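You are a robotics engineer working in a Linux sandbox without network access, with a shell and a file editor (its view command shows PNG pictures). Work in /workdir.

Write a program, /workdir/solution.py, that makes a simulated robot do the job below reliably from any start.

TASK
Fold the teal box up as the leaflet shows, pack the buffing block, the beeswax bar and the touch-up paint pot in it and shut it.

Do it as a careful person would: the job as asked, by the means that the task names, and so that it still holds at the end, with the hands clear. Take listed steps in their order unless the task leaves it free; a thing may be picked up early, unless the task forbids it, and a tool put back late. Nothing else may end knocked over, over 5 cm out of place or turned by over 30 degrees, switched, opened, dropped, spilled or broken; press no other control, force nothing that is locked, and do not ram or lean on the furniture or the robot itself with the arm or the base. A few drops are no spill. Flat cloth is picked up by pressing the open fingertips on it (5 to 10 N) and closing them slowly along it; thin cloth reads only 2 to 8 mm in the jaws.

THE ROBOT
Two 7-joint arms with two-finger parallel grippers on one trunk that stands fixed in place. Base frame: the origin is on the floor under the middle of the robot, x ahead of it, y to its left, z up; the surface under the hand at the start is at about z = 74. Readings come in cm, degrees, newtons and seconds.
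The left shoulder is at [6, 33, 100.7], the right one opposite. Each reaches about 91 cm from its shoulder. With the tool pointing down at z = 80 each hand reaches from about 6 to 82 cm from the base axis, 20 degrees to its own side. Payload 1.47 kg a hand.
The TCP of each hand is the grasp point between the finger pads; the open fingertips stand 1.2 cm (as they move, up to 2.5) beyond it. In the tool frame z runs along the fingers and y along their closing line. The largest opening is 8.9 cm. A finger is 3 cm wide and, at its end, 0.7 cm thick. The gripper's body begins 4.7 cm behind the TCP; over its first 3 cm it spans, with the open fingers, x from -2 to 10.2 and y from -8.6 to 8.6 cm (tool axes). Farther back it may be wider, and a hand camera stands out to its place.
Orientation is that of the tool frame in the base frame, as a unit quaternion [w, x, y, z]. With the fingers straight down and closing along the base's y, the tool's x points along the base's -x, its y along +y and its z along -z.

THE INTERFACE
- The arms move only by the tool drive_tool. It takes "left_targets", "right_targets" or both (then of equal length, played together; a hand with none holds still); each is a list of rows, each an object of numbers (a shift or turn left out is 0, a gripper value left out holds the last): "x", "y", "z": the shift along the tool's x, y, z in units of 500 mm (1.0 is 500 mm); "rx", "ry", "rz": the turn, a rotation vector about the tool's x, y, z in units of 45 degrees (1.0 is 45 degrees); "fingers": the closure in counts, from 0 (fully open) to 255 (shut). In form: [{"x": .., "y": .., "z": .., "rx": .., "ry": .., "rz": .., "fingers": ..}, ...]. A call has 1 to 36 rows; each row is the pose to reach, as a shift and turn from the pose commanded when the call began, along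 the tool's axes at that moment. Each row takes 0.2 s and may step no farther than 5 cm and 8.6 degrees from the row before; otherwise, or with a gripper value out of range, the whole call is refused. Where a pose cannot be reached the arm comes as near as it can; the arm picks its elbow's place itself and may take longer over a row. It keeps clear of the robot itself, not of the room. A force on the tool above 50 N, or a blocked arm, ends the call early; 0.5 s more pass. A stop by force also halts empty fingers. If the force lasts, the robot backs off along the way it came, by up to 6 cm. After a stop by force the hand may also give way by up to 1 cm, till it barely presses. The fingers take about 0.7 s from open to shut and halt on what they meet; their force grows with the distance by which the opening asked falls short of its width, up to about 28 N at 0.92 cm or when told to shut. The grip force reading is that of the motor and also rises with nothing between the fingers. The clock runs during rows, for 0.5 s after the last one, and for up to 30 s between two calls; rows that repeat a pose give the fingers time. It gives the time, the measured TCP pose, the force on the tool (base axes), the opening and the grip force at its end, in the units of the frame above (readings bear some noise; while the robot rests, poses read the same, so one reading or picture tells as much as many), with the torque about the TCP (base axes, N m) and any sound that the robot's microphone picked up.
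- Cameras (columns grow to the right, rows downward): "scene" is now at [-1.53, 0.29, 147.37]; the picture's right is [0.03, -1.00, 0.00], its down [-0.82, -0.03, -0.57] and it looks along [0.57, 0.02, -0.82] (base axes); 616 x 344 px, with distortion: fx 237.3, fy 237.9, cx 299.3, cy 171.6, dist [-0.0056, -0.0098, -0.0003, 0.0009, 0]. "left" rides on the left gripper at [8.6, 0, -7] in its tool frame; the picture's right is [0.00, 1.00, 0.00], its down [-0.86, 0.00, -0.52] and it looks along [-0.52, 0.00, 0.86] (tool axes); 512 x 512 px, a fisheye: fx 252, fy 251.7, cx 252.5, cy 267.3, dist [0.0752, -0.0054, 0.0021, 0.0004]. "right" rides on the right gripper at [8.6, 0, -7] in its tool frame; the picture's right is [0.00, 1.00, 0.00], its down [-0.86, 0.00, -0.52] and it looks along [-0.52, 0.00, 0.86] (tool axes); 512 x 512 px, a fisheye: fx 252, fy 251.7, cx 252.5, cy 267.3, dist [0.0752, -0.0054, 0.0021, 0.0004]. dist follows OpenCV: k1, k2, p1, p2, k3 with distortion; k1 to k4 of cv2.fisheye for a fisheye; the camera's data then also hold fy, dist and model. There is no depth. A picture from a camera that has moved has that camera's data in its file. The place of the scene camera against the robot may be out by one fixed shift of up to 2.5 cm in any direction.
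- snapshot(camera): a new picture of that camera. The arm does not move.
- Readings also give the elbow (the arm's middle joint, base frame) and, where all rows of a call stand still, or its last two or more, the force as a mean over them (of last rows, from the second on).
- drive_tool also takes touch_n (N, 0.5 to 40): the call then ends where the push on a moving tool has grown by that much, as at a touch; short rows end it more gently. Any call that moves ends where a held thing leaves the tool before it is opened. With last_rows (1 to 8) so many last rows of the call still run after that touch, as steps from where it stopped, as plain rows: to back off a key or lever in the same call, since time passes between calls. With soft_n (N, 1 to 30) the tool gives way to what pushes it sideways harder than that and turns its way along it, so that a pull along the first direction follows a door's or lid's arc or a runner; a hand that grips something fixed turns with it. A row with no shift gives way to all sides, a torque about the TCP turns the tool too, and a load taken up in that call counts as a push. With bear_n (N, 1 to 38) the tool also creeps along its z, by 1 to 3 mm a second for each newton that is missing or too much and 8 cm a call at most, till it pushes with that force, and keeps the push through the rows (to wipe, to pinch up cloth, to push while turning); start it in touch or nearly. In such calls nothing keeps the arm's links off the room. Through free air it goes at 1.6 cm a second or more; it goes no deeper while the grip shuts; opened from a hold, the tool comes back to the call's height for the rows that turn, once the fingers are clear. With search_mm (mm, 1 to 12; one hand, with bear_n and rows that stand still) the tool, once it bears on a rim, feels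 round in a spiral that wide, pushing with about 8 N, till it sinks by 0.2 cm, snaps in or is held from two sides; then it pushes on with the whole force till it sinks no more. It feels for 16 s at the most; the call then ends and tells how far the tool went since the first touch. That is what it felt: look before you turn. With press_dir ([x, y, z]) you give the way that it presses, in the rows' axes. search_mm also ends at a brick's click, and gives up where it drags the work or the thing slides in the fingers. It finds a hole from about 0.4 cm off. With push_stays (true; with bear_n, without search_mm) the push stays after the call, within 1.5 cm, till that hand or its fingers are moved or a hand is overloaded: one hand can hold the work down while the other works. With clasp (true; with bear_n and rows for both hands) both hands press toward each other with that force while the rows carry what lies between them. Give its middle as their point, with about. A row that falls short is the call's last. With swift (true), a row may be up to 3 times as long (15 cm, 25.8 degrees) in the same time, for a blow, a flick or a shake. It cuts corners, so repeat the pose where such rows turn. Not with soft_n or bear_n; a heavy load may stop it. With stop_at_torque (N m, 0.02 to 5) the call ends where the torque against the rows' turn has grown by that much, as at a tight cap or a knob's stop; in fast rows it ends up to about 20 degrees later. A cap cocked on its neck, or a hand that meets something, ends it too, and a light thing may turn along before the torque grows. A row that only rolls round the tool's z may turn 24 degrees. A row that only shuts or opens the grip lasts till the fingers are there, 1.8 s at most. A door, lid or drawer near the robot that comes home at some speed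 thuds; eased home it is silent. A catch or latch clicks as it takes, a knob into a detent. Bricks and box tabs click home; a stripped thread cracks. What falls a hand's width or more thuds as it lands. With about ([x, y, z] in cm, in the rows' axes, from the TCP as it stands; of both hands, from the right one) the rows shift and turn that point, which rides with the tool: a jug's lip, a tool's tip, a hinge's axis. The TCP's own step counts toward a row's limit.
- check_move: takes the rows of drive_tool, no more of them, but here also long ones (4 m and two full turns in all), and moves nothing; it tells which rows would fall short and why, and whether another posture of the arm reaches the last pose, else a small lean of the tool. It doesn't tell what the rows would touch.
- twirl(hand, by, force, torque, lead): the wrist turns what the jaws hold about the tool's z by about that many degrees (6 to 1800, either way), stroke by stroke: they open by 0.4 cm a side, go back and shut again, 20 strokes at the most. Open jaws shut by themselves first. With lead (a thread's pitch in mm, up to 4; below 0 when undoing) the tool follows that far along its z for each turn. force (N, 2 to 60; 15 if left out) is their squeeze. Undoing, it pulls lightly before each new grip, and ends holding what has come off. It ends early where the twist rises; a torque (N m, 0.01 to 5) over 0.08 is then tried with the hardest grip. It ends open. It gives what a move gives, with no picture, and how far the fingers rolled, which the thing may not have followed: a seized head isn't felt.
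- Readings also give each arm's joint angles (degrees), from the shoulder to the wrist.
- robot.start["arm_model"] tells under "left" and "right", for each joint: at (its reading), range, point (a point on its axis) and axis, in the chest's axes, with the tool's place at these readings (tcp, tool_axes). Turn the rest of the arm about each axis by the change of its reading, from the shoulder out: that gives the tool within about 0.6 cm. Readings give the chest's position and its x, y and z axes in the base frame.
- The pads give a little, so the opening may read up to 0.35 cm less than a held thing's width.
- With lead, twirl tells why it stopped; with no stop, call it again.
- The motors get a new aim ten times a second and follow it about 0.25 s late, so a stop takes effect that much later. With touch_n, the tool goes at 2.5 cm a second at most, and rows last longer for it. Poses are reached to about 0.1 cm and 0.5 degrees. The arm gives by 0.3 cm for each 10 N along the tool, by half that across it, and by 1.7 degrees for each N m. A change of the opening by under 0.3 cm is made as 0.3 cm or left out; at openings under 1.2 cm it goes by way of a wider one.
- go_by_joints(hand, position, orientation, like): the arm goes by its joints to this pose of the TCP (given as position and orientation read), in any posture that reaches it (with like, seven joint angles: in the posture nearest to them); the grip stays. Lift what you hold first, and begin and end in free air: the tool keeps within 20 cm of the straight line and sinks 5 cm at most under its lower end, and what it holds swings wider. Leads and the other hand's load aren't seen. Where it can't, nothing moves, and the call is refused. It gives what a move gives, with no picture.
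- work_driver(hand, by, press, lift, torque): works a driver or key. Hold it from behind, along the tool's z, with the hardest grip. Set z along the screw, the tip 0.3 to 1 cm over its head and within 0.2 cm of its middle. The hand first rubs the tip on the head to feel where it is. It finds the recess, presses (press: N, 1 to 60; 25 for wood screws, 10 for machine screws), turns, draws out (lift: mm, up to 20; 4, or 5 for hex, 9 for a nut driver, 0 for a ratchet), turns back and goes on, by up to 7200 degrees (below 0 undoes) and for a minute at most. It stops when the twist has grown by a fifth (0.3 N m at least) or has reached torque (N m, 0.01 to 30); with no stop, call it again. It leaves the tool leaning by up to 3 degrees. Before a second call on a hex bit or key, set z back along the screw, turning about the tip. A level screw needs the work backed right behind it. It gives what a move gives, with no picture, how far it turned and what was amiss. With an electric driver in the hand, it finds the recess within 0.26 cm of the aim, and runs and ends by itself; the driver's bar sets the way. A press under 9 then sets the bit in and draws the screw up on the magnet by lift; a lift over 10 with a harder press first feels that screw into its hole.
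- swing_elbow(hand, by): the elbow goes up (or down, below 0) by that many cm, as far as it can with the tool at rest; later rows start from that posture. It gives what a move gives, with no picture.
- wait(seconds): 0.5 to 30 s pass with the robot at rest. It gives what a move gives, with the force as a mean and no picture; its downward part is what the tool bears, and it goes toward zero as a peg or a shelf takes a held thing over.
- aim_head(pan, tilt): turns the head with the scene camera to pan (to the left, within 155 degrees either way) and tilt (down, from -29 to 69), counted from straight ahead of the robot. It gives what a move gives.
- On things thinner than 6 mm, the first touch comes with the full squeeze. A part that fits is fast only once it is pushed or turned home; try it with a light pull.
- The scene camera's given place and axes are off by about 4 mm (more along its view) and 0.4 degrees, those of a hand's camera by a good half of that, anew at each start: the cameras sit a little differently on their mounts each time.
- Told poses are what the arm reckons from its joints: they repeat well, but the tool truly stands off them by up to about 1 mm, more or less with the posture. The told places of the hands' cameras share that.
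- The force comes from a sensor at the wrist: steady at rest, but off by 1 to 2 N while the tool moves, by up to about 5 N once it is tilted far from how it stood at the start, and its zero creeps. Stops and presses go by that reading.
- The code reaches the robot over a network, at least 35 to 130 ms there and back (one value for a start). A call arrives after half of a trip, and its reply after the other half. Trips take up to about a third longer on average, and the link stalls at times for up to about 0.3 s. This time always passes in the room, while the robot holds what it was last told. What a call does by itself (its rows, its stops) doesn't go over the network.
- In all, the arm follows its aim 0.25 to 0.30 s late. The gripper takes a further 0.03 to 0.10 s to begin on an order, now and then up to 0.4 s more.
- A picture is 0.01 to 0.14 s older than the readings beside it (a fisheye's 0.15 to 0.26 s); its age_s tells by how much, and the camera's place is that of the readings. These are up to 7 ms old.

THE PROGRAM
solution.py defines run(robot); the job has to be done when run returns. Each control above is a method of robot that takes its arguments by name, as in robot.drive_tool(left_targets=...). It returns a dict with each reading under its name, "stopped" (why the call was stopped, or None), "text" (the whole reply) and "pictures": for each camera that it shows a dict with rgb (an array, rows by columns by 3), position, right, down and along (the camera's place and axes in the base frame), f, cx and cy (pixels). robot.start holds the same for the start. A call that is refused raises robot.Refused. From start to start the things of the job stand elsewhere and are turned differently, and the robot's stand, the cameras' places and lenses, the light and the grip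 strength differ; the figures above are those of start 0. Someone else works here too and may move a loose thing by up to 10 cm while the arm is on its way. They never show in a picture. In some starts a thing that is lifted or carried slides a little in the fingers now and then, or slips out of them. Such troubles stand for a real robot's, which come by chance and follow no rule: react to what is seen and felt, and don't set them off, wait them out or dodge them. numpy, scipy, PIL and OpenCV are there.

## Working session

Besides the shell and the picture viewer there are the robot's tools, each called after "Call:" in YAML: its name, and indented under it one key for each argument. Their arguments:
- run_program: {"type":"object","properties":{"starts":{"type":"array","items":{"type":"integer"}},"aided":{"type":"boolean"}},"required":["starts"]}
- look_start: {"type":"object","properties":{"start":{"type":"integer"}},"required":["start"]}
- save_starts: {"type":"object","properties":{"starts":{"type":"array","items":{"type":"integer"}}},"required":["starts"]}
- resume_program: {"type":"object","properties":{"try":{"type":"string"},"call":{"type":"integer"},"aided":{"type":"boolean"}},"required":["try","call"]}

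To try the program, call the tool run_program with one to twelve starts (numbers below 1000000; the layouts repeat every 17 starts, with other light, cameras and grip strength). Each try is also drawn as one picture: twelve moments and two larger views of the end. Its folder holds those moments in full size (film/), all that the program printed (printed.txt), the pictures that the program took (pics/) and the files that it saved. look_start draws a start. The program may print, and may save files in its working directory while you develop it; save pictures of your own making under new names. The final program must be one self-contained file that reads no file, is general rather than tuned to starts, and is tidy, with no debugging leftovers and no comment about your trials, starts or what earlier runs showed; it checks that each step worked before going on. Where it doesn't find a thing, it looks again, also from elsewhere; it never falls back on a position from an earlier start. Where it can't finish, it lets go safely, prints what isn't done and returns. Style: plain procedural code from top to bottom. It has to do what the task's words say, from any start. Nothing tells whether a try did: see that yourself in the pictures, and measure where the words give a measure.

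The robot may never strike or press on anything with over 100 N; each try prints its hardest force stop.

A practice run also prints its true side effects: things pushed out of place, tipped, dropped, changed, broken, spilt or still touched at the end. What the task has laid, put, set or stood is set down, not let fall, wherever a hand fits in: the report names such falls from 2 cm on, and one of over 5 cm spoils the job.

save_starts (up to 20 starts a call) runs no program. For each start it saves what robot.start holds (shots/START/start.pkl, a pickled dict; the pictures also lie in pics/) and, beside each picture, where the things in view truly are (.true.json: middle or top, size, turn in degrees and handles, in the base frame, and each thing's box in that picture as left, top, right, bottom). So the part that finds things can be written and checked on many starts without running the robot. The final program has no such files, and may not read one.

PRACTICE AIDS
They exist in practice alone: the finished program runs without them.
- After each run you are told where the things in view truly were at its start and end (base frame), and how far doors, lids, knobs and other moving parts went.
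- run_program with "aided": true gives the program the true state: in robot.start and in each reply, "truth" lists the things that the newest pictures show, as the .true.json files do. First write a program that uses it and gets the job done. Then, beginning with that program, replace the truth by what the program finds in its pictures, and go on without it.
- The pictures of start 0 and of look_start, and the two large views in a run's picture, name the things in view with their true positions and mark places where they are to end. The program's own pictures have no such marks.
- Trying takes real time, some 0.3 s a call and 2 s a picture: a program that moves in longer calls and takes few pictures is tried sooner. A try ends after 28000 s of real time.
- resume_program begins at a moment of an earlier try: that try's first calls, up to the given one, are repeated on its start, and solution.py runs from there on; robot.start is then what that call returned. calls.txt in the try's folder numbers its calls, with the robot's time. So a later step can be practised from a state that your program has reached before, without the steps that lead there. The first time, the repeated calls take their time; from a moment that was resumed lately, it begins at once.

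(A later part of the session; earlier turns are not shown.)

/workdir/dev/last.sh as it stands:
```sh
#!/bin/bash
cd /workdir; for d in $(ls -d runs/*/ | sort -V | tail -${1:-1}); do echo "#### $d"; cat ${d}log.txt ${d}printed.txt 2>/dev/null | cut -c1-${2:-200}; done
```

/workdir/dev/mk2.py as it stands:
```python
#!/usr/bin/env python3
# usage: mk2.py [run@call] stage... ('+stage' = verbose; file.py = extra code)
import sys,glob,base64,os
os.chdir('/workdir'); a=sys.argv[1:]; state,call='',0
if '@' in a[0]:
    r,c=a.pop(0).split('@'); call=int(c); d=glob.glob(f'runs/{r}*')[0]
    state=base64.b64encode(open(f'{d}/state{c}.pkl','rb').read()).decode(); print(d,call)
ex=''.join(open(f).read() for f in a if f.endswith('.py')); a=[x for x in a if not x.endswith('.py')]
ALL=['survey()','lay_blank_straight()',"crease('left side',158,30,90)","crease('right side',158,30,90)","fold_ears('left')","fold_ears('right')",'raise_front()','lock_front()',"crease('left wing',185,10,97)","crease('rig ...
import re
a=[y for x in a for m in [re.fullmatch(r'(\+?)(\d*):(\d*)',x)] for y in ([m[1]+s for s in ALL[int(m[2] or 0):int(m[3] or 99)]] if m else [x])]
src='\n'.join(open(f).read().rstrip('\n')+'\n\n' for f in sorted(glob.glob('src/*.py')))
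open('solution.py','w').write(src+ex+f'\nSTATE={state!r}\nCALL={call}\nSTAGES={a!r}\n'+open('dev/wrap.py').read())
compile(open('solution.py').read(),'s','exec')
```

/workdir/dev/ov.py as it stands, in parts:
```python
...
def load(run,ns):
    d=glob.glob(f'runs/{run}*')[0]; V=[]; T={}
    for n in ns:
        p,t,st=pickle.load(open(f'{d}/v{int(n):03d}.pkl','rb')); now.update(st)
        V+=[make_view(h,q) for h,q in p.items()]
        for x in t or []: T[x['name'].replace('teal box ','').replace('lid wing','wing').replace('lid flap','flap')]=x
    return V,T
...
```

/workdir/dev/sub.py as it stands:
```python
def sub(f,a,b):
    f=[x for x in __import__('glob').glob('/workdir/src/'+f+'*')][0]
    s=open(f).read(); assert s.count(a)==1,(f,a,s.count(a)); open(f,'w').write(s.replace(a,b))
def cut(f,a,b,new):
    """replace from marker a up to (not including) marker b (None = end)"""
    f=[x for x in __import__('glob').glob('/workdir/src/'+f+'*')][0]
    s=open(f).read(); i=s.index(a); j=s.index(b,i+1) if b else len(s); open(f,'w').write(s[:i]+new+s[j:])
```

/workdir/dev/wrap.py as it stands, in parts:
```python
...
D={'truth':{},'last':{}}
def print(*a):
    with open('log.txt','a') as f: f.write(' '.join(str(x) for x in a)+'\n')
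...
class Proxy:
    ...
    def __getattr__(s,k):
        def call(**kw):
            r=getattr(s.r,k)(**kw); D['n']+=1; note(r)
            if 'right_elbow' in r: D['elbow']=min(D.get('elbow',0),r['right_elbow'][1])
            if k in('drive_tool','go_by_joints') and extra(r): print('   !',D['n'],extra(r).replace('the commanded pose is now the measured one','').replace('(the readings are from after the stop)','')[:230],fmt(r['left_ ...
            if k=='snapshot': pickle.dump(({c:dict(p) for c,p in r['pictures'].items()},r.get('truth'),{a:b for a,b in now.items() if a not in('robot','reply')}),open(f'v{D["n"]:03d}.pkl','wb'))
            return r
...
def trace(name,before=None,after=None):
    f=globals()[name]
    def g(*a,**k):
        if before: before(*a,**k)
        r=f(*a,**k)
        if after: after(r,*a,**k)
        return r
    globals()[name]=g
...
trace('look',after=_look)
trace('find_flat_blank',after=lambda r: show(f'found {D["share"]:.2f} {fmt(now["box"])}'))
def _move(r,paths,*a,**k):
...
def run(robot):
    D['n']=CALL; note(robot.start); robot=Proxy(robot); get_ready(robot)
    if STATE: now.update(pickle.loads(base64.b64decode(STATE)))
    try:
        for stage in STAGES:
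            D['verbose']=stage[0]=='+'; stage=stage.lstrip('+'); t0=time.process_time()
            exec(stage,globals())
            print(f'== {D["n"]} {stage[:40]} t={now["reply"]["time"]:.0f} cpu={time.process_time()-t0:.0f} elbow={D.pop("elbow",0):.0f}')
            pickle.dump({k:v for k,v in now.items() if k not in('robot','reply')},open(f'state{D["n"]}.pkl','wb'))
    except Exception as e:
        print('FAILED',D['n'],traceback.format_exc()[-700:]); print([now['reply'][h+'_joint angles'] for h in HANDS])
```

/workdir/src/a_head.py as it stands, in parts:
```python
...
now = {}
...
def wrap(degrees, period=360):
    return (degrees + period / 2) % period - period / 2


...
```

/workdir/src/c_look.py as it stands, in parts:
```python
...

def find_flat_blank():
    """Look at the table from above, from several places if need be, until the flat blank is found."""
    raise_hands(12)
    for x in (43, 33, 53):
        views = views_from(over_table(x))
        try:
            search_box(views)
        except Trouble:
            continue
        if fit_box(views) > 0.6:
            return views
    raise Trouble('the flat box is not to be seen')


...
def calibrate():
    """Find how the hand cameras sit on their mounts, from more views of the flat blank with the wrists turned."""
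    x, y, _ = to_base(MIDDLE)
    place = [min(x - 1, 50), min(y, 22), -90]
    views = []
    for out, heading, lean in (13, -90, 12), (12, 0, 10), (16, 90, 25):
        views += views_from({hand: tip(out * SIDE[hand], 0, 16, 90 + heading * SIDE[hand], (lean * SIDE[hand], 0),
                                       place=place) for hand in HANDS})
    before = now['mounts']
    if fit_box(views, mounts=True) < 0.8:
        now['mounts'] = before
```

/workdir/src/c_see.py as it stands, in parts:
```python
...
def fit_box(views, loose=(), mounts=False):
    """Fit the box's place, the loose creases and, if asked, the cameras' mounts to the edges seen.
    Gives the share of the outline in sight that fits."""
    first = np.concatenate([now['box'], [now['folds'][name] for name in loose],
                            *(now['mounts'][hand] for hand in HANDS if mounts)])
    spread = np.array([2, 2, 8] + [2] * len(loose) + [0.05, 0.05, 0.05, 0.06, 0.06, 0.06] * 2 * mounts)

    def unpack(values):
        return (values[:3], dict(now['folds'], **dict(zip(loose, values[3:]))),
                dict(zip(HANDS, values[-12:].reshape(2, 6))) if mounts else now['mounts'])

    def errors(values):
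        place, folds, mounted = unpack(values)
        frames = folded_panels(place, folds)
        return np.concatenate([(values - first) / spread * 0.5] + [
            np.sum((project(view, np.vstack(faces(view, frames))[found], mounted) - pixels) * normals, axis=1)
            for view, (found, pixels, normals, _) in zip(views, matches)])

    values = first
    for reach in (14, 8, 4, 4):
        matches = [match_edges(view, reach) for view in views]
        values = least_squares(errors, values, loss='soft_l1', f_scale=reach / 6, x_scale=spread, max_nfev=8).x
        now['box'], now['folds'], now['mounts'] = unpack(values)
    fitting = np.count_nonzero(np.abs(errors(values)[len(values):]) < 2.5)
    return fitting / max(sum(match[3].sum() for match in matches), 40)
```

```bash
cd /workdir; cat > /tmp/e.py <<'EOF'
import sys; sys.path.insert(0,'dev')
from sub import *
sub('c_look',"""    before = now['mounts']
    if fit_box(views, mounts=True) < 0.8:
        now['mounts'] = before
""","""    fit_box(views, mounts=True)
""")
sub('c_look',"def find_flat_blank():","def find_flat_blank(mounts=False):")
sub('c_look',"if fit_box(views) > 0.6:","if fit_box(views, mounts=mounts) > 0.7:")
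sub('g_',"find_flat_blank()","find_flat_blank(mounts=True)")
sub('c_see',"""    values = first
""","""    values, old_mounts = first, now['mounts']
""")
sub('c_see',"""    return fitting / max(sum(match[3].sum() for match in matches), 40)
""","""    share = fitting / max(sum(match[3].sum() for match in matches), 40)
    if share < 0.8:
        now['mounts'] = old_mounts
    return share
""")
s=open('dev/wrap.py').read()
s=s.replace("trace('find_flat_blank',after=lambda r:","trace('find_flat_blank',after=lambda r,**k:")
s=s.replace("""print(f'== {D["n"]} {stage[:40]} t={now["reply"]["time"]:.0f} cpu={time.process_time()-t0:.0f} elbow={D.pop("elbow",0):.0f}')""","""e=D.pop("elbow",0); print(f'== {D["n"]} {stage[:18]}'+(f' elbow={e:.0f}' if e<-35 else ''))""")
s=s.replace("print('FAILED',D['n'],traceback.format_exc()[-700:])","print('FAILED',D['n'],repr(e),[f.name for f in traceback.extract_tb(e.__traceback__)][2:] if isinstance(e,Trouble) else traceback.format_exc()[-700:])")
s=s.replace(".replace('the commanded pose is now the measured one','')",".replace('the commanded pose is now the measured one','').replace(', approached as far as the arm can','').replace(' (1 is at the shoulder)','')")
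open('dev/wrap.py','w').write(s)
EOF
python3 /tmp/e.py; python3 dev/mk2.py 0:
```

```text
(no output)
```

Call:
run_program:
  starts: [1,2,3,4]
  aided: true

```text
start 1: the program ran to its end; ended at 785 s after 365 calls; force stops 0; side effects: none; picture: runs/069_start1/film.png
truly, at the start (base frame, cm): teal box middle [53.4, 17.2, 74.1], turned -27.0 degrees; buffing block middle [58.2, -13.3, 75.9], turned 140.0 degrees; teal box inside top [53.5, 17.3, 74.3], turned -27.0 degrees; beeswax bar middle [53.6, -19.9, 75.9], turned 151.0 degrees; touch-up paint pot middle [49.0, -26.4, 76.1], turned 145.0 degrees; small goods board middle [53.6, -19.9, 74.4], turned 145.0 degrees; teal box left front ear middle [39.0, 13.4, 74.1], turned to -0.0 degrees (shut 90.0, open 0.0); teal box left side middle [43.6, 22.3, 74.1], turned to 0.0 degrees (shut 90.0, open 0.0); teal box front wall middle [48.9, 8.5, 74.1], turned to -0.0 degrees (shut 90.0, open 0.0); teal box wall top middle [47.6, 6.0, 74.1], turned to -0.0 degrees (shut 90.0, open 0.0); teal box inner wall middle [46.4, 3.6, 74.1], turned to 0.0 degrees (shut 90.0, open 0.0); teal box left back ear middle [48.1, 30.9, 74.1], turned to 0.0 degrees (shut 90.0, open 0.0); teal box back wall middle [58.0, 25.9, 74.1], turned to -0.0 degrees (shut 90.0, open 0.0); teal box right front ear middle [58.6, 3.2, 74.1], turned to -0.0 degrees (shut 90.0, open 0.0); teal box right side middle [63.2, 12.1, 74.1], turned to 0.0 degrees (shut 90.0, open 0.0); teal box right back ear middle [67.7, 20.8, 74.1], turned to 0.0 degrees (shut 90.0, open 0.0)
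truly, at the end (base frame, cm): teal box wall top middle [38.0, 7.1, 79.0], turned to 86.0 degrees (shut 90.0, open 0.0); teal box lid middle [38.0, 14.9, 78.8], turned to 93.7 degrees (shut 90.0, open 0.0); teal box lid flap middle [38.0, 8.0, 76.7], turned to 86.0 degrees (shut 90.0, open 0.0); teal box inner wall middle [38.0, 7.5, 76.6], turned to 93.2 degrees (shut 90.0, open 0.0); teal box front wall middle [38.0, 6.8, 76.6], turned to 89.4 degrees (shut 90.0, open 0.0); teal box back wall middle [38.0, 21.7, 76.6], turned to 87.5 degrees (shut 90.0, open 0.0); teal box left lid wing middle [29.9, 14.6, 77.0], turned to 93.3 degrees (shut 90.0, open 0.0); teal box left side middle [29.3, 14.2, 76.6], turned to 89.9 degrees (shut 90.0, open 0.0); teal box right side middle [46.6, 14.3, 76.6], turned to 90.1 degrees (shut 90.0, open 0.0); small goods board middle [53.6, -19.9, 74.4], turned 145.0 degrees
truly, parts that move: teal box left front ear turns from 90 (shut) to 0 (open) degrees: -0 at the start, -43.9 to 167.3 on the way, 89.6 at the end; teal box left side turns from 90 (shut) to 0 (open) degrees: 0 at the start, -0.1 to 150.4 on the way, 89.9 at the end; teal box front wall turns from 90 (shut) to 0 (open) degrees: -0 at the start, -0 to 90.5 on the way, 89.4 at the end; teal box wall top turns from 90 (shut) to 0 (open) degrees: -0 at the start, -0 to 98.2 on the way, 86 at the end; teal box inner wall turns from 90 (shut) to 0 (open) degrees: 0 at the start, -1.6 to 110.5 on the way, 93.2 at the end; teal box left back ear turns from 90 (shut) to 0 (open) degrees: 0 at the start, -43.8 to 172 on the way, 89.4 at the end; teal box back wall turns from 90 (shut) to 0 (open) degrees: -0 at the start, -0.2 to 90.5 on the way, 87.5 at the end; teal box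 right front ear turns from 90 (shut) to 0 (open) degrees: -0 at the start, -39.9 to 171.2 on the way, 89.6 at the end

start 2: the program ran to its end; ended at 395 s after 173 calls; force stops 0; side effects: none; picture: runs/069_start2/film.png
truly, at the start (base frame, cm): teal box middle [46.1, 13.7, 74.1], turned 19.0 degrees; buffing block middle [50.9, -14.7, 75.9], turned -95.0 degrees; teal box inside top [46.1, 13.8, 74.3], turned 19.0 degrees; beeswax bar middle [58.9, -14.8, 75.9], turned -84.0 degrees; touch-up paint pot middle [66.9, -14.8, 76.1], turned -90.0 degrees; small goods board middle [58.9, -14.8, 74.4], turned -90.0 degrees; teal box back wall middle [43.0, 23.0, 74.1], turned to -0.0 degrees (shut 90.0, open 0.0); teal box left side middle [35.6, 10.1, 74.1], turned to 0.0 degrees (shut 90.0, open 0.0); teal box left back ear middle [32.5, 19.4, 74.1], turned to 0.0 degrees (shut 90.0, open 0.0); teal box right side middle [56.6, 17.2, 74.1], turned to 0.0 degrees (shut 90.0, open 0.0); teal box right back ear middle [53.5, 26.5, 74.1], turned to 0.0 degrees (shut 90.0, open 0.0); teal box lid middle [40.0, 31.8, 74.1], turned to 0.0 degrees (shut 90.0, open 0.0); teal box front wall middle [49.3, 4.4, 74.1], turned to -0.0 degrees (shut 90.0, open 0.0); teal box inner wall middle [51.0, -0.8, 74.1], turned to 0.0 degrees (shut 90.0, open 0.0); teal box left lid wing middle [30.4, 28.9, 74.1], turned to 0.0 degrees (shut 90.0, open 0.0); teal box left front ear middle [38.9, 0.7, 74.1], turned to -0.0 degrees (shut 90.0, open 0.0)
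truly, at the end (base frame, cm): teal box middle [50.4, 18.0, 74.2], turned -76.0 degrees; buffing block middle [50.9, -14.7, 75.9], turned -95.0 degrees; teal box inside top [50.5, 18.0, 74.3], turned -76.0 degrees; beeswax bar middle [58.9, -14.8, 75.9], turned -84.0 degrees; touch-up paint pot middle [66.9, -14.8, 76.1], turned -90.0 degrees; teal box right back ear middle [58.6, 13.9, 76.5], turned to 90.7 degrees (shut 90.0, open 0.0); teal box right side middle [52.4, 9.6, 76.6], turned to 91.3 degrees (shut 90.0, open 0.0); teal box left back ear middle [55.8, 25.4, 76.5], turned to 90.6 degrees (shut 90.0, open 0.0); teal box left lid wing middle [66.9, 32.3, 74.2], turned to 0.1 degrees (shut 90.0, open 0.0); teal box left side middle [48.4, 26.4, 76.6], turned to 91.1 degrees (shut 90.0, open 0.0); teal box right lid wing middle [71.6, 12.8, 74.2], turned to 0.1 degrees (shut 90.0, open 0.0); teal box back wall middle [59.9, 20.3, 74.2], turned to -0.0 degrees (shut 90.0, open 0.0); teal box right front ear middle [44.8, 10.8, 76.5], turned to 88.5 degrees (shut 90.0, open 0.0); teal box lid middle [69.0, 22.5, 74.2], turned to 0.0 degrees (shut 90.0, open 0.0); teal box front wall middle [41.3, 15.8, 75.5], turned to 35.1 degrees (shut 90.0, open 0.0); teal box wall top middle [39.1, 15.3, 77.2], turned to 12.3 degrees (shut 90.0, open 0.0)
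truly, parts that move: teal box back wall turns from 90 (shut) to 0 (open) degrees: -0 at the start, -0.2 to 0.2 on the way, -0 at the end; teal box left side turns from 90 (shut) to 0 (open) degrees: 0 at the start, 0 to 151.9 on the way, 91.1 at the end; teal box left back ear turns from 90 (shut) to 0 (open) degrees: 0 at the start, -49.7 to 172 on the way, 90.6 at the end; teal box right side turns from 90 (shut) to 0 (open) degrees: 0 at the start, -0.1 to 152.2 on the way, 91.3 at the end; teal box right back ear turns from 90 (shut) to 0 (open) degrees: 0 at the start, -50.6 to 172 on the way, 90.7 at the end; teal box lid turns from 90 (shut) to 0 (open) degrees: 0 at the start, -0.1 to 0.5 on the way, 0 at the end; teal box front wall turns from 90 (shut) to 0 (open) degrees: -0 at the start, -0 to 80 on the way, 35.1 at the end; teal box inner wall turns from 90 (shut) to 0 (open) degrees: 0 at the start, 0 to 9.1 on the way, 1.1 at the end

start 3: the program ran to its end; ended at 436 s after 209 calls; force stops 1, the hardest at 50 N; side effects: none; picture: runs/069_start3/film.png
truly, at the start (base frame, cm): teal box middle [53.0, 18.4, 74.1], turned -86.0 degrees; buffing block middle [67.5, -8.2, 75.9], turned 83.0 degrees; teal box inside top [53.1, 18.4, 74.3], turned -86.0 degrees; beeswax bar middle [59.6, -7.8, 75.9], turned 94.0 degrees; touch-up paint pot middle [51.6, -7.5, 76.1], turned 88.0 degrees; small goods board middle [59.6, -7.8, 74.4], turned 88.0 degrees; teal box right front ear middle [43.7, 6.7, 74.1], turned to -0.0 degrees (shut 90.0, open 0.0); teal box right side middle [53.7, 7.3, 74.1], turned to 0.0 degrees (shut 90.0, open 0.0); teal box inner wall middle [37.7, 17.4, 74.1], turned to 0.0 degrees (shut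 90.0, open 0.0); teal box wall top middle [40.4, 17.6, 74.1], turned to -0.0 degrees (shut 90.0, open 0.0); teal box front wall middle [43.2, 17.7, 74.1], turned to -0.0 degrees (shut 90.0, open 0.0); teal box left front ear middle [42.3, 28.8, 74.1], turned to -0.0 degrees (shut 90.0, open 0.0); teal box right back ear middle [63.4, 8.0, 74.1], turned to 0.0 degrees (shut 90.0, open 0.0); teal box left side middle [52.3, 29.4, 74.1], turned to 0.0 degrees (shut 90.0, open 0.0); teal box back wall middle [62.8, 19.0, 74.1], turned to -0.0 degrees (shut 90.0, open 0.0); teal box right lid wing middle [73.0, 9.6, 74.1], turned to 0.0 degrees (shut 90.0, open 0.0)
truly, at the end (base frame, cm): teal box middle [42.1, 17.5, 74.1], turned -80.0 degrees; buffing block middle [67.5, -8.2, 75.9], turned 83.0 degrees; teal box inside top [42.3, 17.5, 74.3], turned -80.0 degrees; beeswax bar middle [59.6, -7.8, 75.9], turned 94.0 degrees; touch-up paint pot middle [51.6, -7.5, 76.1], turned 88.0 degrees; teal box right lid wing middle [63.0, 11.0, 74.2], turned to 0.3 degrees (shut 90.0, open 0.0); teal box right back ear middle [50.0, 12.9, 76.5], turned to 91.5 degrees (shut 90.0, open 0.0); teal box lid middle [60.9, 20.8, 74.2], turned to 0.0 degrees (shut 90.0, open 0.0); teal box left back ear middle [48.0, 24.5, 76.5], turned to 91.1 degrees (shut 90.0, open 0.0); teal box left lid wing middle [59.5, 30.7, 74.2], turned to 0.0 degrees (shut 90.0, open 0.0); teal box back wall middle [51.8, 19.2, 74.1], turned to 0.0 degrees (shut 90.0, open 0.0); teal box lid flap middle [69.6, 22.4, 74.2], turned to -0.0 degrees (shut 90.0, open 0.0); teal box left side middle [40.6, 25.9, 76.6], turned to 91.0 degrees (shut 90.0, open 0.0); teal box right side middle [43.6, 9.0, 76.6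], turned to 91.5 degrees (shut 90.0, open 0.0); small goods board middle [59.6, -7.8, 74.4], turned 88.0 degrees; teal box wall top middle [35.1, 16.2, 79.0], turned to 80.9 degrees (shut 90.0, open 0.0)
truly, parts that move: teal box right front ear turns from 90 (shut) to 0 (open) degrees: -0 at the start, -68.1 to 169.4 on the way, 89.6 at the end; teal box right side turns from 90 (shut) to 0 (open) degrees: 0 at the start, -0.1 to 157.4 on the way, 91.5 at the end; teal box inner wall turns from 90 (shut) to 0 (open) degrees: 0 at the start, 0 to 99.8 on the way, 98.1 at the end; teal box wall top turns from 90 (shut) to 0 (open) degrees: -0 at the start, -0 to 97.9 on the way, 80.9 at the end; teal box front wall turns from 90 (shut) to 0 (open) degrees: -0 at the start, -0 to 90.6 on the way, 89.5 at the end; teal box left front ear turns from 90 (shut) to 0 (open) degrees: -0 at the start, -48.6 to 169.3 on the way, 89.6 at the end; teal box right back ear turns from 90 (shut) to 0 (open) degrees: 0 at the start, -68 to 172 on the way, 91.5 at the end; teal box left side turns from 90 (shut) to 0 (open) degrees: 0 at the start, 0 to 151.6 on the way, 91 at the end

start 4: the program ran to its end; ended at 702 s after 327 calls; force stops 0; side effects: none; picture: runs/069_start4/film.png
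truly, at the start (base frame, cm): teal box middle [40.1, 15.8, 74.1], turned -82.0 degrees; buffing block middle [58.3, -22.8, 75.9], turned 28.0 degrees; teal box inside top [40.3, 15.8, 74.3], turned -82.0 degrees; beeswax bar middle [53.9, -16.0, 75.9], turned 39.0 degrees; touch-up paint pot middle [49.6, -9.3, 76.1], turned 33.0 degrees; teal box back wall middle [49.9, 17.2, 74.1], turned to -0.0 degrees (shut 90.0, open 0.0); teal box right side middle [41.7, 4.8, 74.1], turned to 0.0 degrees (shut 90.0, open 0.0); teal box left side middle [38.6, 26.7, 74.1], turned to 0.0 degrees (shut 90.0, open 0.0); teal box right back ear middle [51.4, 6.2, 74.1], turned to 0.0 degrees (shut 90.0, open 0.0); teal box front wall middle [30.4, 14.4, 74.1], turned to -0.0 degrees (shut 90.0, open 0.0); teal box left back ear middle [48.3, 28.1, 74.1], turned to 0.0 degrees (shut 90.0, open 0.0); teal box lid middle [59.1, 18.5, 74.1], turned to 0.0 degrees (shut 90.0, open 0.0); teal box wall top middle [27.7, 14.0, 74.1], turned to -0.0 degrees (shut 90.0, open 0.0); small goods board middle [53.9, -16.0, 74.4], turned 33.0 degrees; teal box right front ear middle [31.8, 3.4, 74.1], turned to -0.0 degrees (shut 90.0, open 0.0); teal box left front ear middle [28.7, 25.3, 74.1], turned to -0.0 degrees (shut 90.0, open 0.0)
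truly, at the end (base frame, cm): teal box wall top middle [37.4, 8.4, 79.0], turned to 84.0 degrees (shut 90.0, open 0.0); teal box lid middle [37.4, 16.2, 78.8], turned to 93.7 degrees (shut 90.0, open 0.0); teal box lid flap middle [37.4, 9.2, 76.7], turned to 86.0 degrees (shut 90.0, open 0.0); teal box inner wall middle [37.4, 8.7, 76.7], turned to 95.1 degrees (shut 90.0, open 0.0); teal box front wall middle [37.4, 8.0, 76.6], turned to 89.4 degrees (shut 90.0, open 0.0); teal box back wall middle [37.3, 23.0, 76.6], turned to 87.5 degrees (shut 90.0, open 0.0); teal box left side middle [28.8, 15.4, 76.6], turned to 91.1 degrees (shut 90.0, open 0.0); teal box right side middle [46.0, 15.5, 76.6], turned to 91.3 degrees (shut 90.0, open 0.0); small goods board middle [53.9, -16.0, 74.4], turned 33.0 degrees
truly, parts that move: teal box back wall turns from 90 (shut) to 0 (open) degrees: -0 at the start, -0.1 to 90.6 on the way, 87.5 at the end; teal box right side turns from 90 (shut) to 0 (open) degrees: 0 at the start, 0 to 153.6 on the way, 91.3 at the end; teal box left side turns from 90 (shut) to 0 (open) degrees: 0 at the start, 0 to 150.9 on the way, 91.1 at the end; teal box right back ear turns from 90 (shut) to 0 (open) degrees: 0 at the start, -55.3 to 172 on the way, 89.5 at the end; teal box front wall turns from 90 (shut) to 0 (open) degrees: -0 at the start, -0 to 90.6 on the way, 89.4 at the end; teal box left back ear turns from 90 (shut) to 0 (open) degrees: 0 at the start, -45.8 to 172 on the way, 89.5 at the end; teal box lid turns from 90 (shut) to 0 (open) degrees: 0 at the start, -1.2 to 93.7 on the way, 93.7 at the end; teal box wall top turns from 90 (shut) to 0 (open) degrees: -0 at the start, -0 to 98.4 on the way, 84 at the end
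```

```bash
cd /workdir; dev/last.sh 4 180
```

```text
#### runs/069_start1/
  7 found 1.00 (53.7,17.2,-27.4) off=(-0.3,-0.1,0.1),0.4,t0
    room 24.5 74.5 -5.3 {'pot': '(49.3,-26.4,0.0)', 'bar': '(54.0,-19.9,151.5)', 'ock': '(58.6,-13.3,140.0)'}
 19 calib 0.98 (-0.10,0.27,0.08,-0.01,0.21,-0.22) (0.14,0.34,0.32,-0.04,0.14,0.07)
== 21 survey() elbow=-36
 29 found 1.00 (48.2,20.2,-28.6)
 37 found 1.00 (46.8,21.1,-28.6) off=(0.1,0.2,0.2),-0.4,t0
 45 found 0.99 (44.1,16.9,-50.0) off=(-0.0,0.2,0.1),-0.0,t0
 53 found 0.97 (41.4,16.0,-81.9) off=(-0.0,0.2,0.2),-0.1,t0
== 53 lay_blank_straight elbow=-36
 70 look 0.96 LS~91/90 LF~-23/-23 LB~-22/-23 LS=90 LF=-23 LB=-23
== 70 crease('left side'
 85 look 0.95 RS~86/89 RF~-18/-20 RB~-18/-20 RS=89 RF=-20 RB=-20
== 85 crease('right side
103 look 0.98 LF~88/88 LB~91/91 LS~92/90 LF=88 LB=91
== 103 fold_ears('left')
120 look 0.97 RF~89/90 RB~96/91 RS~88/90 RF=90 RB=91
== 120 fold_ears('right')
134 look 0.94 FW~-2/0 WT~6/5 IW~3/-1 WT=5
149 look 0.87 FW~21/23 WT~8/7 IW~5/0 FW=23 WT=7
== 149 raise_front()
   ! 162 stopped in row 4 (right hand): the held thing left the tool;  (-2,0,4) (0,-0,-0)
   ! 164 stopped in row 3 (right hand): the held thing left the tool;  (-2,0,4) (0,-0,0)
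179 look 0.97 FW~87/90 FW=90 WT=78 IW=100
183 look 0.96 
   ! 185 heard: click, click (0,-0,-0) (0,-0,-0)
== 185 lock_front()
203 look 0.93 LW~104/103 WT=85 IW=94 LW=103
== 203 crease('left wing'
221 look 0.98 RW~103/103 RW=103 off=(-0.1,0.2,0.2),0.1,t0
== 221 crease('right wing
231 look 0.99 
== 231 turn_box()
249 look 0.99 FL~57/55 FL=55
== 249 crease('flap',115,
264 look 0.94 BW~49/43 LID~-1/8 FL~60/56 BW=43 LID=8 LW=94
== 264 raise_back()
267 find buffing block (58.2,-13.4,140.5) true (58.2,-13.3,75.9,140.0,0.0)
283 look 0.92 
   packed {'block': '(-3.1,2.1,0.9)'} true {'block': '(-3.2,2.3,1.3)-180t0', 't pot': '(10.9,-41.7,2.1)145t0', 'x bar': '(15.5,-35.2,1.9)151t0'}
286 find touch-up paint pot (48.9,-26.5,0.0) true (49.0,-26.4,76.1,145.0,0.0)
302 look 0.94 
   packed {'t pot': '(4.0,2.3,-0.1)', 'block': '(-3.2,2.1,0.9)'} true {'block': '(-3.3,2.3,1.3)-180t0', 't pot': '(3.9,2.5,1.5)145t0', 'x bar': '(15.5,-35.3,1.9)151t0'}
305 find beeswax bar (53.5,-20.0,151.5) true (53.6,-19.9,75.9,151.0,0.0)
321 look 0.92 
   packed {'x bar': '(1.2,-3.0,-0.6)', 't pot': '(4.0,2.3,-0.1)', 'block': '(-3.2,2.2,0.9)'} true {'block': '(-3.3,2.4,1.3)-179t0', 't pot': '(3.9,2.4,1.5)145t0', 'x bar': '(1.2,-2
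== 321 pack_goods()
shutting the lid: the flap does not go in
343 look 0.88 BW~49/51 LID~50/49 FL~53/51 RB=89 BW=51 LID=49 FL=51
365 look 0.97 BW~87/88 LID~89/94 FL~88/86 BW=88 LID=94 FL=86
== 365 shut_box()
#### runs/069_start2/
  7 found 1.00 (46.2,14.0,18.7) off=(-0.2,-0.2,0.1),0.3,t0
    room 24.5 82.5 -6.4 {'bar': '(59.0,-14.4,95.5)', 'ock': '(50.9,-14.4,86.0)', 'pot': '(67.0,-14.4,0.0)'}
 19 calib 0.98 (0.19,0.11,-0.60,-0.17,-0.37,0.15) (0.09,-0.14,-0.12,0.17,0.11,0.12)
== 21 survey() elbow=-38
 29 found 1.00 (46.4,16.2,18.1)
 38 found 1.00 (44.2,16.0,-50.1)
 46 found 1.00 (42.9,16.1,-82.0)
== 46 lay_blank_straight elbow=-36
 63 look 0.98 LS~91/91 LF~-26/-27 LB~-25/-27 LS=91 LF=-27 LB=-27
== 63 crease('left side'
 78 look 0.98 RS~89/91 RF~-26/-27 RB~-25/-27 RS=91 RF=-27 RB=-27
== 78 crease('right side
 96 look 0.98 LF~91/91 LB~92/91 LS~93/92 LF=91 LB=91 off=(0.2,-0.1,0.1),0.5,t0
== 96 fold_ears('left')
112 look 0.98 RF~89/89 RB~93/91 RS~90/92 RF=89 RB=91
== 112 fold_ears('right')
   ! 121 right hand out of reach: row 36 (row 36: the arm would meet the other arm; short by 0.3 cm and 0.0 degrees) (4,1,28) (-1,-1,0)
lifting the front wall: a pose is out of reach
126 look 0.94 FW~21/21 WT~7/12 IW~6/1 FW=21 WT=12
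== 126 raise_front()
   ! 133 right hand out of reach: row 20 (row 20: the arm would meet the other arm; short by 0.5 cm and 0.0 degrees) (4,1,26) (-1,0,0)
rolling the front wall: a pose is out of reach
138 look 0.95 FW~39/37 WT~8/12 IW~2/1 FW=37
   ! 145 right hand out of reach: row 5 (row 5: the arm would meet the other arm; short by 2.9 cm and 2.0 degrees) (4,1,27) (-0,0,0)
rolling the front wall: a pose is out of reach
150 look 0.94 FW~36/36 WT~10/12 IW~4/1
   ! 157 right hand out of reach: row 6 (row 6: the arm would meet the other arm; short by 1.1 cm and 1.0 degrees) (2,2,29) (-0,0,-0)
rolling the front wall: a pose is out of reach
162 look 0.94 FW~36/36 WT~9/12 IW~5/1
   ! 168 right hand out of reach: row 6 (row 6: the arm would meet the other arm; short by 0.9 cm and 1.0 degrees) (4,1,27) (-0,0,0)
rolling the front wall: a pose is out of reach
173 look 0.94 FW~35/35 WT~9/12 IW~4/1 FW=35
FAILED 173 Trouble('the front wall does not stay up') ['lock_front']
[[38.6, 28.1, -55.2, 101.5, 37.1, 69.7, 60.5], [60.0, 46.2, -43.4, 71.5, 43.4, 71.0, 103.3]]
#### runs/069_start3/
  7 found 1.00 (52.9,18.1,-86.3) off=(-0.3,0.1,0.1),0.3,t0
    room 24.5 85.5 0.2 {'pot': '(51.5,-7.8,0.0)', 'bar': '(59.4,-8.0,94.0)', 'ock': '(67.3,-8.4,84.0)'}
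 19 calib 1.00 (-0.21,0.01,0.03,0.01,0.13,0.24) (-0.04,0.21,0.05,0.05,-0.28,0.67)
== 21 survey()
 29 found 1.00 (47.1,21.9,-87.6)
 37 found 1.00 (44.7,23.5,-88.4) off=(-0.1,-0.2,0.2),0.4,t0
 45 found 1.00 (43.7,24.1,-88.8) off=(-0.2,-0.2,0.2),0.8,t0
 53 found 0.99 (42.8,19.4,-81.9) off=(-0.1,-0.2,0.2),-0.1,t0
== 53 lay_blank_straight elbow=-36
   ! 63 stopped in row 4 (left hand): the force on the tool passed its limit at 50 N ;  (1,2,-1) (-2,-2,4)
folding the left side: a hand met something
 68 look 1.00 LS~33/32 LF~1/-0 LB~2/0 LS=32
 84 look 0.99 LS~92/91 LF~-25/-26 LB~-25/-26 LS=91 LF=-26 LB=-26
== 84 crease('left side'
100 look 1.00 RS~95/94 RF~-38/-38 RB~-37/-38 RS=94 RF=-38 RB=-38
== 100 crease('right side
118 look 1.00 LF~92/92 LB~92/91 LS~94/91 LF=92 LB=91
== 118 fold_ears('left')
135 look 0.99 RF~90/90 RB~96/92 RS~92/92 RS=92 RF=90 RB=92
== 135 fold_ears('right')
150 look 0.90 FW~18/19 WT~10/13 IW~5/0 FW=19 WT=13
== 150 raise_front()
   ! 161 stopped in row 4 (right hand): the held thing left the tool;  (-1,1,2) (-1,-0,0)
   ! 164 stopped in row 4 (right hand): the held thing left the tool;  (-2,1,3) (-0,-0,0)
   ! 171 heard: click, click (-2,3,34) (-2,1,-2)
178 look 0.98 FW~89/90 LF=90 FW=90 WT=81 IW=98
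182 look 0.97 
== 182 lock_front()
   ! 183 right hand out of reach: row 4 (row 4: the arm is stretched; short by 1.5 cm and 1.0 degrees) (-0,1,0) (-0,-0,0)
folding the left wing: a pose is out of reach
188 look 0.97 LW~1/0
   ! 189 right hand out of reach: row 4 (row 4: the arm is stretched; short by 1.5 cm and 1.0 degrees) (-0,0,0) (-0,0,0)
folding the left wing: a pose is out of reach
194 look 0.97 LW~1/0
   ! 195 right hand out of reach: row 4 (row 4: the arm is stretched; short by 1.6 cm and 1.0 degrees) (-0,0,0) (0,-0,-0)
folding the left wing: a pose is out of reach
200 look 0.97 LW~1/0
   ! 201 right hand out of reach: row 4 (row 4: the arm is stretched; short by 1.3 cm and 1.0 degrees) (-0,0,0) (-1,0,0)
folding the left wing: a pose is out of reach
206 look 0.97 LW~1/0
   ! 207 right hand out of reach: row 4 (row 4: the arm is stretched; short by 1.4 cm and 1.0 degrees) (-0,1,0) (-1,-0,-0)
folding the left wing: a pose is out of reach
   ! 209 right hand out of reach: row 1 (row 1: joint 4 at its end; short by 1.0 cm and 1.0 degrees) (-0,0,0) (-0,0,-0)
FAILED 209 Trouble('a pose is out of reach') ['crease', 'g', 'look', 'views_from', 'g', 'move']
[[11.1, 5.0, -17.9, 120.7, 16.2, 56.9, 74.2], [37.3, 82.3, 0.8, -3.8, 9.8, 95.2, 121.4]]
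#### runs/069_start4/
  7 found 1.00 (40.0,15.3,-82.0) off=(-0.5,0.1,0.1),-0.0,t0
    room 19.0 72.5 -1.8 {'bar': '(53.6,-16.4,38.0)', 'ock': '(57.9,-23.2,28.5)', 'pot': '(49.4,-9.8,0.0)'}
 19 calib 1.00 (0.01,0.15,-0.31,0.19,0.28,0.03) (-0.24,-0.12,0.66,0.05,0.08,-0.08)
== 21 survey() elbow=-37
 29 found 0.99 (39.7,17.0,-82.7)
== 29 lay_blank_straight elbow=-35
 46 look 1.00 LS~90/90 LF~-24/-24 LB~-22/-24 LS=90 LF=-24 LB=-24
== 46 crease('left side'
 63 look 0.99 RS~91/92 RF~-29/-30 RB~-28/-30 RS=92 RF=-30 RB=-30
== 63 crease('right side
 81 look 0.99 LF~92/91 LB~92/91 LS~90/91 LF=91 LB=91
== 81 fold_ears('left')
 98 look 0.98 RF~89/91 RB~96/92 RS~90/92 RF=91 RB=92
== 98 fold_ears('right')
113 look 0.91 FW~20/21 WT~10/11 IW~4/0 FW=21 WT=11
== 113 raise_front()
   ! 126 stopped in row 4 (right hand): the held thing left the tool;  (-0,0,3) (-0,0,0)
140 look 0.98 FW~87/90 FW=90 WT=79 IW=100
144 look 0.95 
   ! 146 heard: click, click (0,0,0) (0,0,-0)
== 146 lock_front()
164 look 0.97 LW~103/103 WT=83 IW=96 LW=103
== 164 crease('left wing'
183 look 0.97 RW~103/103 RW=103 off=(-0.0,0.2,0.2),-0.1,t0
== 183 crease('right wing
193 look 0.98 
== 193 turn_box()
210 look 0.96 FL~69/58 FL=58
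== 210 crease('flap',115,
225 look 0.96 BW~33/43 LID~21/7 FL~58/58 BW=43 LID=7 LW=94
== 225 raise_back()
228 find buffing block (58.3,-22.8,26.5) true (58.3,-22.8,75.9,28.0,0.0)
244 look 0.94 
   packed {'block': '(-3.3,2.4,-0.3)'} true {'block': '(-3.3,2.5,1.3)0t0', 't pot': '(12.4,-26.0,2.1)33t0', 'x bar': '(16.7,-32.6,1.9)39t0'}
247 find touch-up paint pot (49.6,-9.4,0.0) true (49.6,-9.3,76.1,33.0,0.0)
263 look 0.96 
   packed {'t pot': '(3.8,2.4,0.2)', 'block': '(-3.3,2.3,-0.3)'} true {'block': '(-3.2,2.5,1.3)0t0', 't pot': '(3.9,2.4,1.5)31t0', 'x bar': '(16.7,-32.7,1.9)39t0'}
266 find beeswax bar (54.0,-16.1,38.0) true (53.9,-16.0,75.9,39.0,0.0)
282 look 0.95 
   packed {'x bar': '(0.9,-2.7,-0.3)', 't pot': '(3.8,2.4,0.2)', 'block': '(-3.4,2.6,2.7)'} true {'block': '(-3.4,2.7,1.3)2t0', 't pot': '(3.9,2.4,1.5)31t0', 'x bar': '(0.9,-2.7,1.
== 282 pack_goods()
shutting the lid: the flap does not go in
304 look 0.91 BW~49/51 LID~51/50 FL~51/51 RB=90 BW=51 LID=50 FL=51
   ! 315 stopped in row 4 (right hand): the held thing left the tool;  (-0,2,-1) (1,-2,1)
327 look 0.99 BW~86/88 LID~93/94 FL~88/86 BW=88 LID=94 FL=86
== 327 shut_box()
```

```bash
cd /workdir; python3 - <<'EOF'
import pickle,glob
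for s in (2,3):
    for f in sorted(glob.glob(f'runs/069_start{s}/state*.pkl'),key=lambda f:int(f.split('state')[1][:-4])):
        st=pickle.load(open(f,'rb')); print(s,f.split('state')[1],st['box'].round(1))
for s in range(17):
    d=pickle.load(open(f'shots/{s}/start.pkl','rb')); print(s,d['chest position'],d['chest axes'][0],end=' | ')
EOF
python3 - <<'EOF'
s=open('/workdir/dev/mk2.py').read()
s=s.replace("d=glob.glob(f'runs/{r}*')[0]","d=glob.glob(f'runs/{r}' if '_' in r else f'runs/{r}*')[0]")
open('/workdir/dev/mk2.py','w').write(s)
EOF
cat dev/kin.py; python3 dev/mk2.py 069_start4@282 "D['both']=1" "+swing_lid_over()" "+tuck_flap()"
```

```text
2 21.pkl [46.1 13.7 18.4]
2 46.pkl [ 42.9  16.1 -82. ]
2 63.pkl [ 42.7  16.1 -81.5]
2 78.pkl [ 42.8  16.  -81.2]
2 96.pkl [ 42.5  16.2 -81.5]
2 112.pkl [ 42.5  16.  -81.3]
2 126.pkl [ 45.7  16.5 -78.3]
3 21.pkl [ 53.   18.3 -86.6]
3 53.pkl [ 42.8  19.4 -81.9]
3 84.pkl [ 43.3  17.5 -80.7]
3 100.pkl [ 43.3  17.4 -80.5]
3 118.pkl [ 43.2  17.6 -80.6]
3 135.pkl [ 43.2  17.5 -80.6]
3 150.pkl [ 42.7  17.5 -80. ]
3 182.pkl [ 42.1  17.5 -80.2]
0 [0.02, 0.01, 100.7] [1.0, 0.0, 0.0] | 1 [-0.02, -0.0, 100.69] [1.0, 0.0004, 0.0] | 2 [-0.01, -0.0, 100.68] [1.0, 0.0004, 0.0] | 3 [0.0, 0.0, 100.72] [1.0, 0.0, 0.0] | 4 [-0.0, -0.0, 100.69] [1.0, 0.0004, 0.0] | 5 [0.02, 0.02, 100.72] [1.0, 0.0, 0.0] | 6 [-0.01, -0.0, 100.71] [1.0, 0.0, 0.0] | 7 [0.01, 0.0, 100.71] [1.0, 0.0, 0.0] | 8 [0.0, 0.01, 100.71] [1.0, 0.0, 0.0] | 9 [0.01, 0.0, 100.7] [1.0, 0.0004, 0.0] | 10 [-0.01, 0.0, 100.68] [1.0, 0.0, 0.0] | 11 [-0.01, -0.01, 100.7] [1.0, 0.0004, 0.0] | 12 [0.01, 0.01, 100.71] [1.0, 0.0, 0.0] | 13 [-0.0, 0.02, 100.69] [1.0, 0.0004, 0.0] | 14 [-0.01, 0.01, 100.7] [1.0, 0.0004, 0.0] | 15 [0.01, 0.02, 100.7] [1.0, 0.0, 0.0] | 16 [-0.01, 0.02, 100.7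] [1.0, 0.0, 0.0] | import numpy as np
from scipy.spatial.transform import Rotation as Rot
LO=np.array([-175,-116,-175,-3,-175,-95,-175.]); HI=np.array([175,118,175,181,175,178,175.])
def chain(h):
    s=1 if h=='right' else -1
    P=np.array([[6,0,0],[6,0,0],[6,0,29.3],[11.25,0,29.3],[3.5,0,63.55],[3.5,0,63.55],[-4.1,0,73.25],[-4.1,0,88.23]])+[0,-33*s,100.7]
    A=np.array([[0,0,s],[0,1,0]]*3+[[0,0,s]],float)
    return P,A
def rod(a,t):
    K=np.array([[0,-a[2],a[1]],[a[2],0,-a[0]],[-a[1],a[0],0]]); return np.eye(3)+np.sin(t)*K+(1-np.cos(t))*K@K
CH={h:chain(h) for h in ('left','right')}
def fk(h,q):
    P0,A0=CH[h]; R=np.eye(3); P=[P0[0]]; A=[]
    for j in range(7):
        A.append(R@A0[j]); R=R@rod(A0[j],np.radians(q[j])); P.append(P[-1]+R@(P0[j+1]-P0[j]))
    return np.array(P),np.array(A),R@np.diag([-1,-1,1.])
def ik(h,p,R,q,it=60,pull=None):
    q=np.array(q,float)
    for i in range(it):
        P,A,T=fk(h,q)
        e=np.r_[(p-P[7])/30,Rot.from_matrix(R@T.T).as_rotvec()]
        J=np.vstack([np.cross(A,P[7]-P[:7]).T/30,A.T])
        Ji=J.T@np.linalg.inv(J@J.T+1e-4*np.eye(6))
        d=np.degrees(Ji@e)
        if pull is not None and i<it-8: d+=(np.eye(7)-Ji@J)@pull(q)
        elif np.linalg.norm(e)<1e-4: break
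        q=np.clip(q+d*min(1,20/np.abs(d).max()),LO,HI)
    return q,np.linalg.norm(e)
def sols(h,p,R,n=40,seed=0):
    rng=np.random.default_rng(seed); out=[]
    for k in range(n):
        q0=np.array([rng.uniform(-60,120),rng.uniform(-30,60),rng.uniform(-90,90),rng.uniform(60,140),rng.uniform(-90,90),rng.uniform(20,110),rng.uniform(-150,150)])
        q,e=ik(h,p,R,q0)
        if e<1e-3: out.append(q)
    return out
runs/069_start4 282
```

Call:
resume_program:
  try: "runs/069_start4"
  call: 282
  aided: true

```text
start 4: the program ran to its end; ended at 645 s after 16 calls; force stops 0; side effects: care box lid is still touched; care box flap is still touched; picture: runs/070_start4/film.png
truly, at the start (base frame, cm): teal box middle [40.1, 15.8, 74.1], turned -82.0 degrees; buffing block middle [58.3, -22.8, 75.9], turned 28.0 degrees; teal box inside top [40.3, 15.8, 74.3], turned -82.0 degrees; beeswax bar middle [53.9, -16.0, 75.9], turned 39.0 degrees; touch-up paint pot middle [49.6, -9.3, 76.1], turned 33.0 degrees; teal box back wall middle [49.9, 17.2, 74.1], turned to -0.0 degrees (shut 90.0, open 0.0); teal box right side middle [41.7, 4.8, 74.1], turned to 0.0 degrees (shut 90.0, open 0.0); teal box left side middle [38.6, 26.7, 74.1], turned to 0.0 degrees (shut 90.0, open 0.0); teal box right back ear middle [51.4, 6.2, 74.1], turned to 0.0 degrees (shut 90.0, open 0.0); teal box front wall middle [30.4, 14.4, 74.1], turned to -0.0 degrees (shut 90.0, open 0.0); teal box left back ear middle [48.3, 28.1, 74.1], turned to 0.0 degrees (shut 90.0, open 0.0); teal box lid middle [59.1, 18.5, 74.1], turned to 0.0 degrees (shut 90.0, open 0.0); teal box wall top middle [27.7, 14.0, 74.1], turned to -0.0 degrees (shut 90.0, open 0.0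); small goods board middle [53.9, -16.0, 74.4], turned 33.0 degrees; teal box right front ear middle [31.8, 3.4, 74.1], turned to -0.0 degrees (shut 90.0, open 0.0); teal box left front ear middle [28.7, 25.3, 74.1], turned to -0.0 degrees (shut 90.0, open 0.0)
truly, at the end (base frame, cm): teal box middle [37.4, 16.3, 74.1], turned 0.0 degrees; buffing block middle [33.9, 19.0, 75.3], turned 3.0 degrees; teal box inside top [37.4, 16.5, 74.3], turned 0.0 degrees; beeswax bar middle [38.2, 13.5, 75.3], turned 1.0 degrees; touch-up paint pot middle [41.1, 18.8, 75.5], turned 31.0 degrees; teal box wall top middle [37.4, 9.3, 79.0], turned to 83.9 degrees (shut 90.0, open 0.0); teal box lid flap middle [37.4, 8.4, 78.8], turned to 42.3 degrees (shut 90.0, open 0.0); teal box back wall middle [37.3, 23.7, 76.6], turned to 90.5 degrees (shut 90.0, open 0.0); teal box inner wall middle [37.4, 9.6, 76.6], turned to 95.2 degrees (shut 90.0, open 0.0); teal box front wall middle [37.4, 8.9, 76.6], turned to 90.4 degrees (shut 90.0, open 0.0); teal box lid middle [37.4, 16.8, 79.5], turned to 85.1 degrees (shut 90.0, open 0.0); teal box right back ear middle [43.2, 23.4, 76.5], turned to 90.0 degrees (shut 90.0, open 0.0); teal box left back ear middle [31.4, 23.4, 76.5], turned to 90.0 degrees (shut 90.0, open 0.0); teal box left front ear middle [31.7, 9.2, 76.5], turned to 89.9 degrees (shut 90.0, open 0.0); teal box right front ear middle [43.0, 9.2, 76.5], turned to 89.9 degrees (shut 90.0, open 0.0); teal box right lid wing middle [45.2, 16.3, 77.7], turned to 102.6 degrees (shut 90.0, open 0.0)
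truly, parts that move: teal box back wall turns from 90 (shut) to 0 (open) degrees: -0 at the start, -0.1 to 90.6 on the way, 90.5 at the end; teal box right side turns from 90 (shut) to 0 (open) degrees: 0 at the start, 0 to 153.6 on the way, 91.3 at the end; teal box left side turns from 90 (shut) to 0 (open) degrees: 0 at the start, 0 to 150.9 on the way, 90.5 at the end; teal box right back ear turns from 90 (shut) to 0 (open) degrees: 0 at the start, -55.3 to 172 on the way, 90 at the end; teal box front wall turns from 90 (shut) to 0 (open) degrees: -0 at the start, -0 to 90.6 on the way, 90.4 at the end; teal box left back ear turns from 90 (shut) to 0 (open) degrees: 0 at the start, -45.8 to 172 on the way, 90 at the end; teal box lid turns from 90 (shut) to 0 (open) degrees: 0 at the start, -1.2 to 85.5 on the way, 85.1 at the end; teal box wall top turns from 90 (shut) to 0 (open) degrees: -0 at the start, -0 to 98.4 on the way, 83.9 at the end
```

```bash
cd /workdir; dev/last.sh 1 180
```

```text
#### runs/070_start4/
== 282 D['both']=1
283 swing_lid_ LS=90 RS=91 LF=90 RF=90 FW=89 WT=84 IW=95 LID=7 LW=94 RW=103 FL=58 l:(-0.1,19.6,21.6)F(-0,0,-1) r:(-0.0,-8.1,2.5)F(0,0,0)
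284 swing_lid_ l:(0.0,28.4,9.0)F(0,1,-1) r:(-0.0,-8.1,2.5)F(1,0,0)
285 swing_lid_ LID=12 l:(-0.0,9.3,15.2)F(-0,1,-0) r:(-0.0,-8.1,2.5)F(0,0,0)
286 swing_lid_ LB=91 RB=91 BW=91 LID=61 off=(0.1,-0.3,0.1),0.2,t0 l:(-0.0,5.1,6.3)F(1,2,2) r:(-0.0,-8.2,2.5)F(1,-2,-0)
== 286 swing_lid_over()
287 tuck_flap  off=(0.1,-0.3,0.1),0.2,t0 l:(-0.0,5.1,6.2)F(0,0,2) r:(0.0,-5.7,12.3)F(0,0,0)o=6.12
288 tuck_flap  LID=68 off=(0.1,-0.3,0.1),0.2,t0 l:(-0.0,5.1,6.2)F(-0,-0,-1) r:(-0.0,-5.9,8.8)F(1,0,1)o=6.12
289 tuck_flap  off=(0.1,-0.3,0.1),0.2,t0 l:(0.0,8.9,3.3)F(0,-0,-1) r:(-0.0,-5.9,8.9)F(0,1,1)o=6.12
290 tuck_flap  BW=88 LID=72 FL=68 off=(0.1,-0.3,0.1),0.2,t0 l:(-0.0,8.9,3.3)F(0,1,-1) r:(0.1,-5.1,8.6)F(1,-0,1)o=4.75
291 tuck_flap  FL=93 off=(0.1,-0.3,0.1),0.2,t0 l:(0.0,8.9,3.3)F(0,3,-1) r:(0.1,-4.6,8.4)F(1,-2,1)o=3.67
292 tuck_flap  BW=85 FL=113 off=(0.1,-0.3,0.1),0.2,t0 l:(0.0,8.9,3.3)F(0,5,-0) r:(0.1,-4.1,8.4)F(-0,-4,2)o=2.88
293 tuck_flap  LID=76 off=(0.1,-0.3,0.1),0.2,t0 l:(0.0,8.9,3.3)F(0,4,-1) r:(0.1,-4.3,7.7)F(1,-4,3)o=2.77
294 tuck_flap  LID=81 FL=110 off=(0.1,-0.3,0.1),0.2,t0 l:(0.0,8.9,3.3)F(1,4,-1) r:(0.0,-4.7,7.0)F(-1,-5,3)o=2.63
295 tuck_flap  BW=90 LID=78 FL=64 off=(0.1,-0.4,0.1),0.2,t0 l:(-0.0,8.8,3.3)F(1,0,-0) r:(0.1,-6.2,6.7)F(1,0,1)o=5.62
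296 tuck_flap  LID=82 FL=57 off=(0.1,-0.4,0.1),0.2,t0 l:(-0.0,8.8,3.3)F(0,-0,-0) r:(-0.0,-6.1,5.9)F(0,-0,2)o=5.62
297 tuck_flap  LID=86 FL=38 off=(0.1,-0.4,0.1),0.2,t0 l:(-0.0,8.8,3.3)F(0,0,-0) r:(-0.0,-6.0,5.3)F(-0,-0,5)o=5.65
298 tuck_flap  FL=42 off=(0.1,-0.4,0.1),0.2,t0 l:(-0.0,8.8,3.3)F(0,-0,-0) r:(-0.0,-5.8,5.2)F(-3,-2,14)o=5.83
FAILED 298 Trouble('the flap does not go in') ['tuck_flap']
[[1.7, -8.6, 7.8, 159.4, 23.2, 29.5, 79.0], [86.4, 24.7, -34.9, 119.3, 35.2, 36.3, 27.1]]
```

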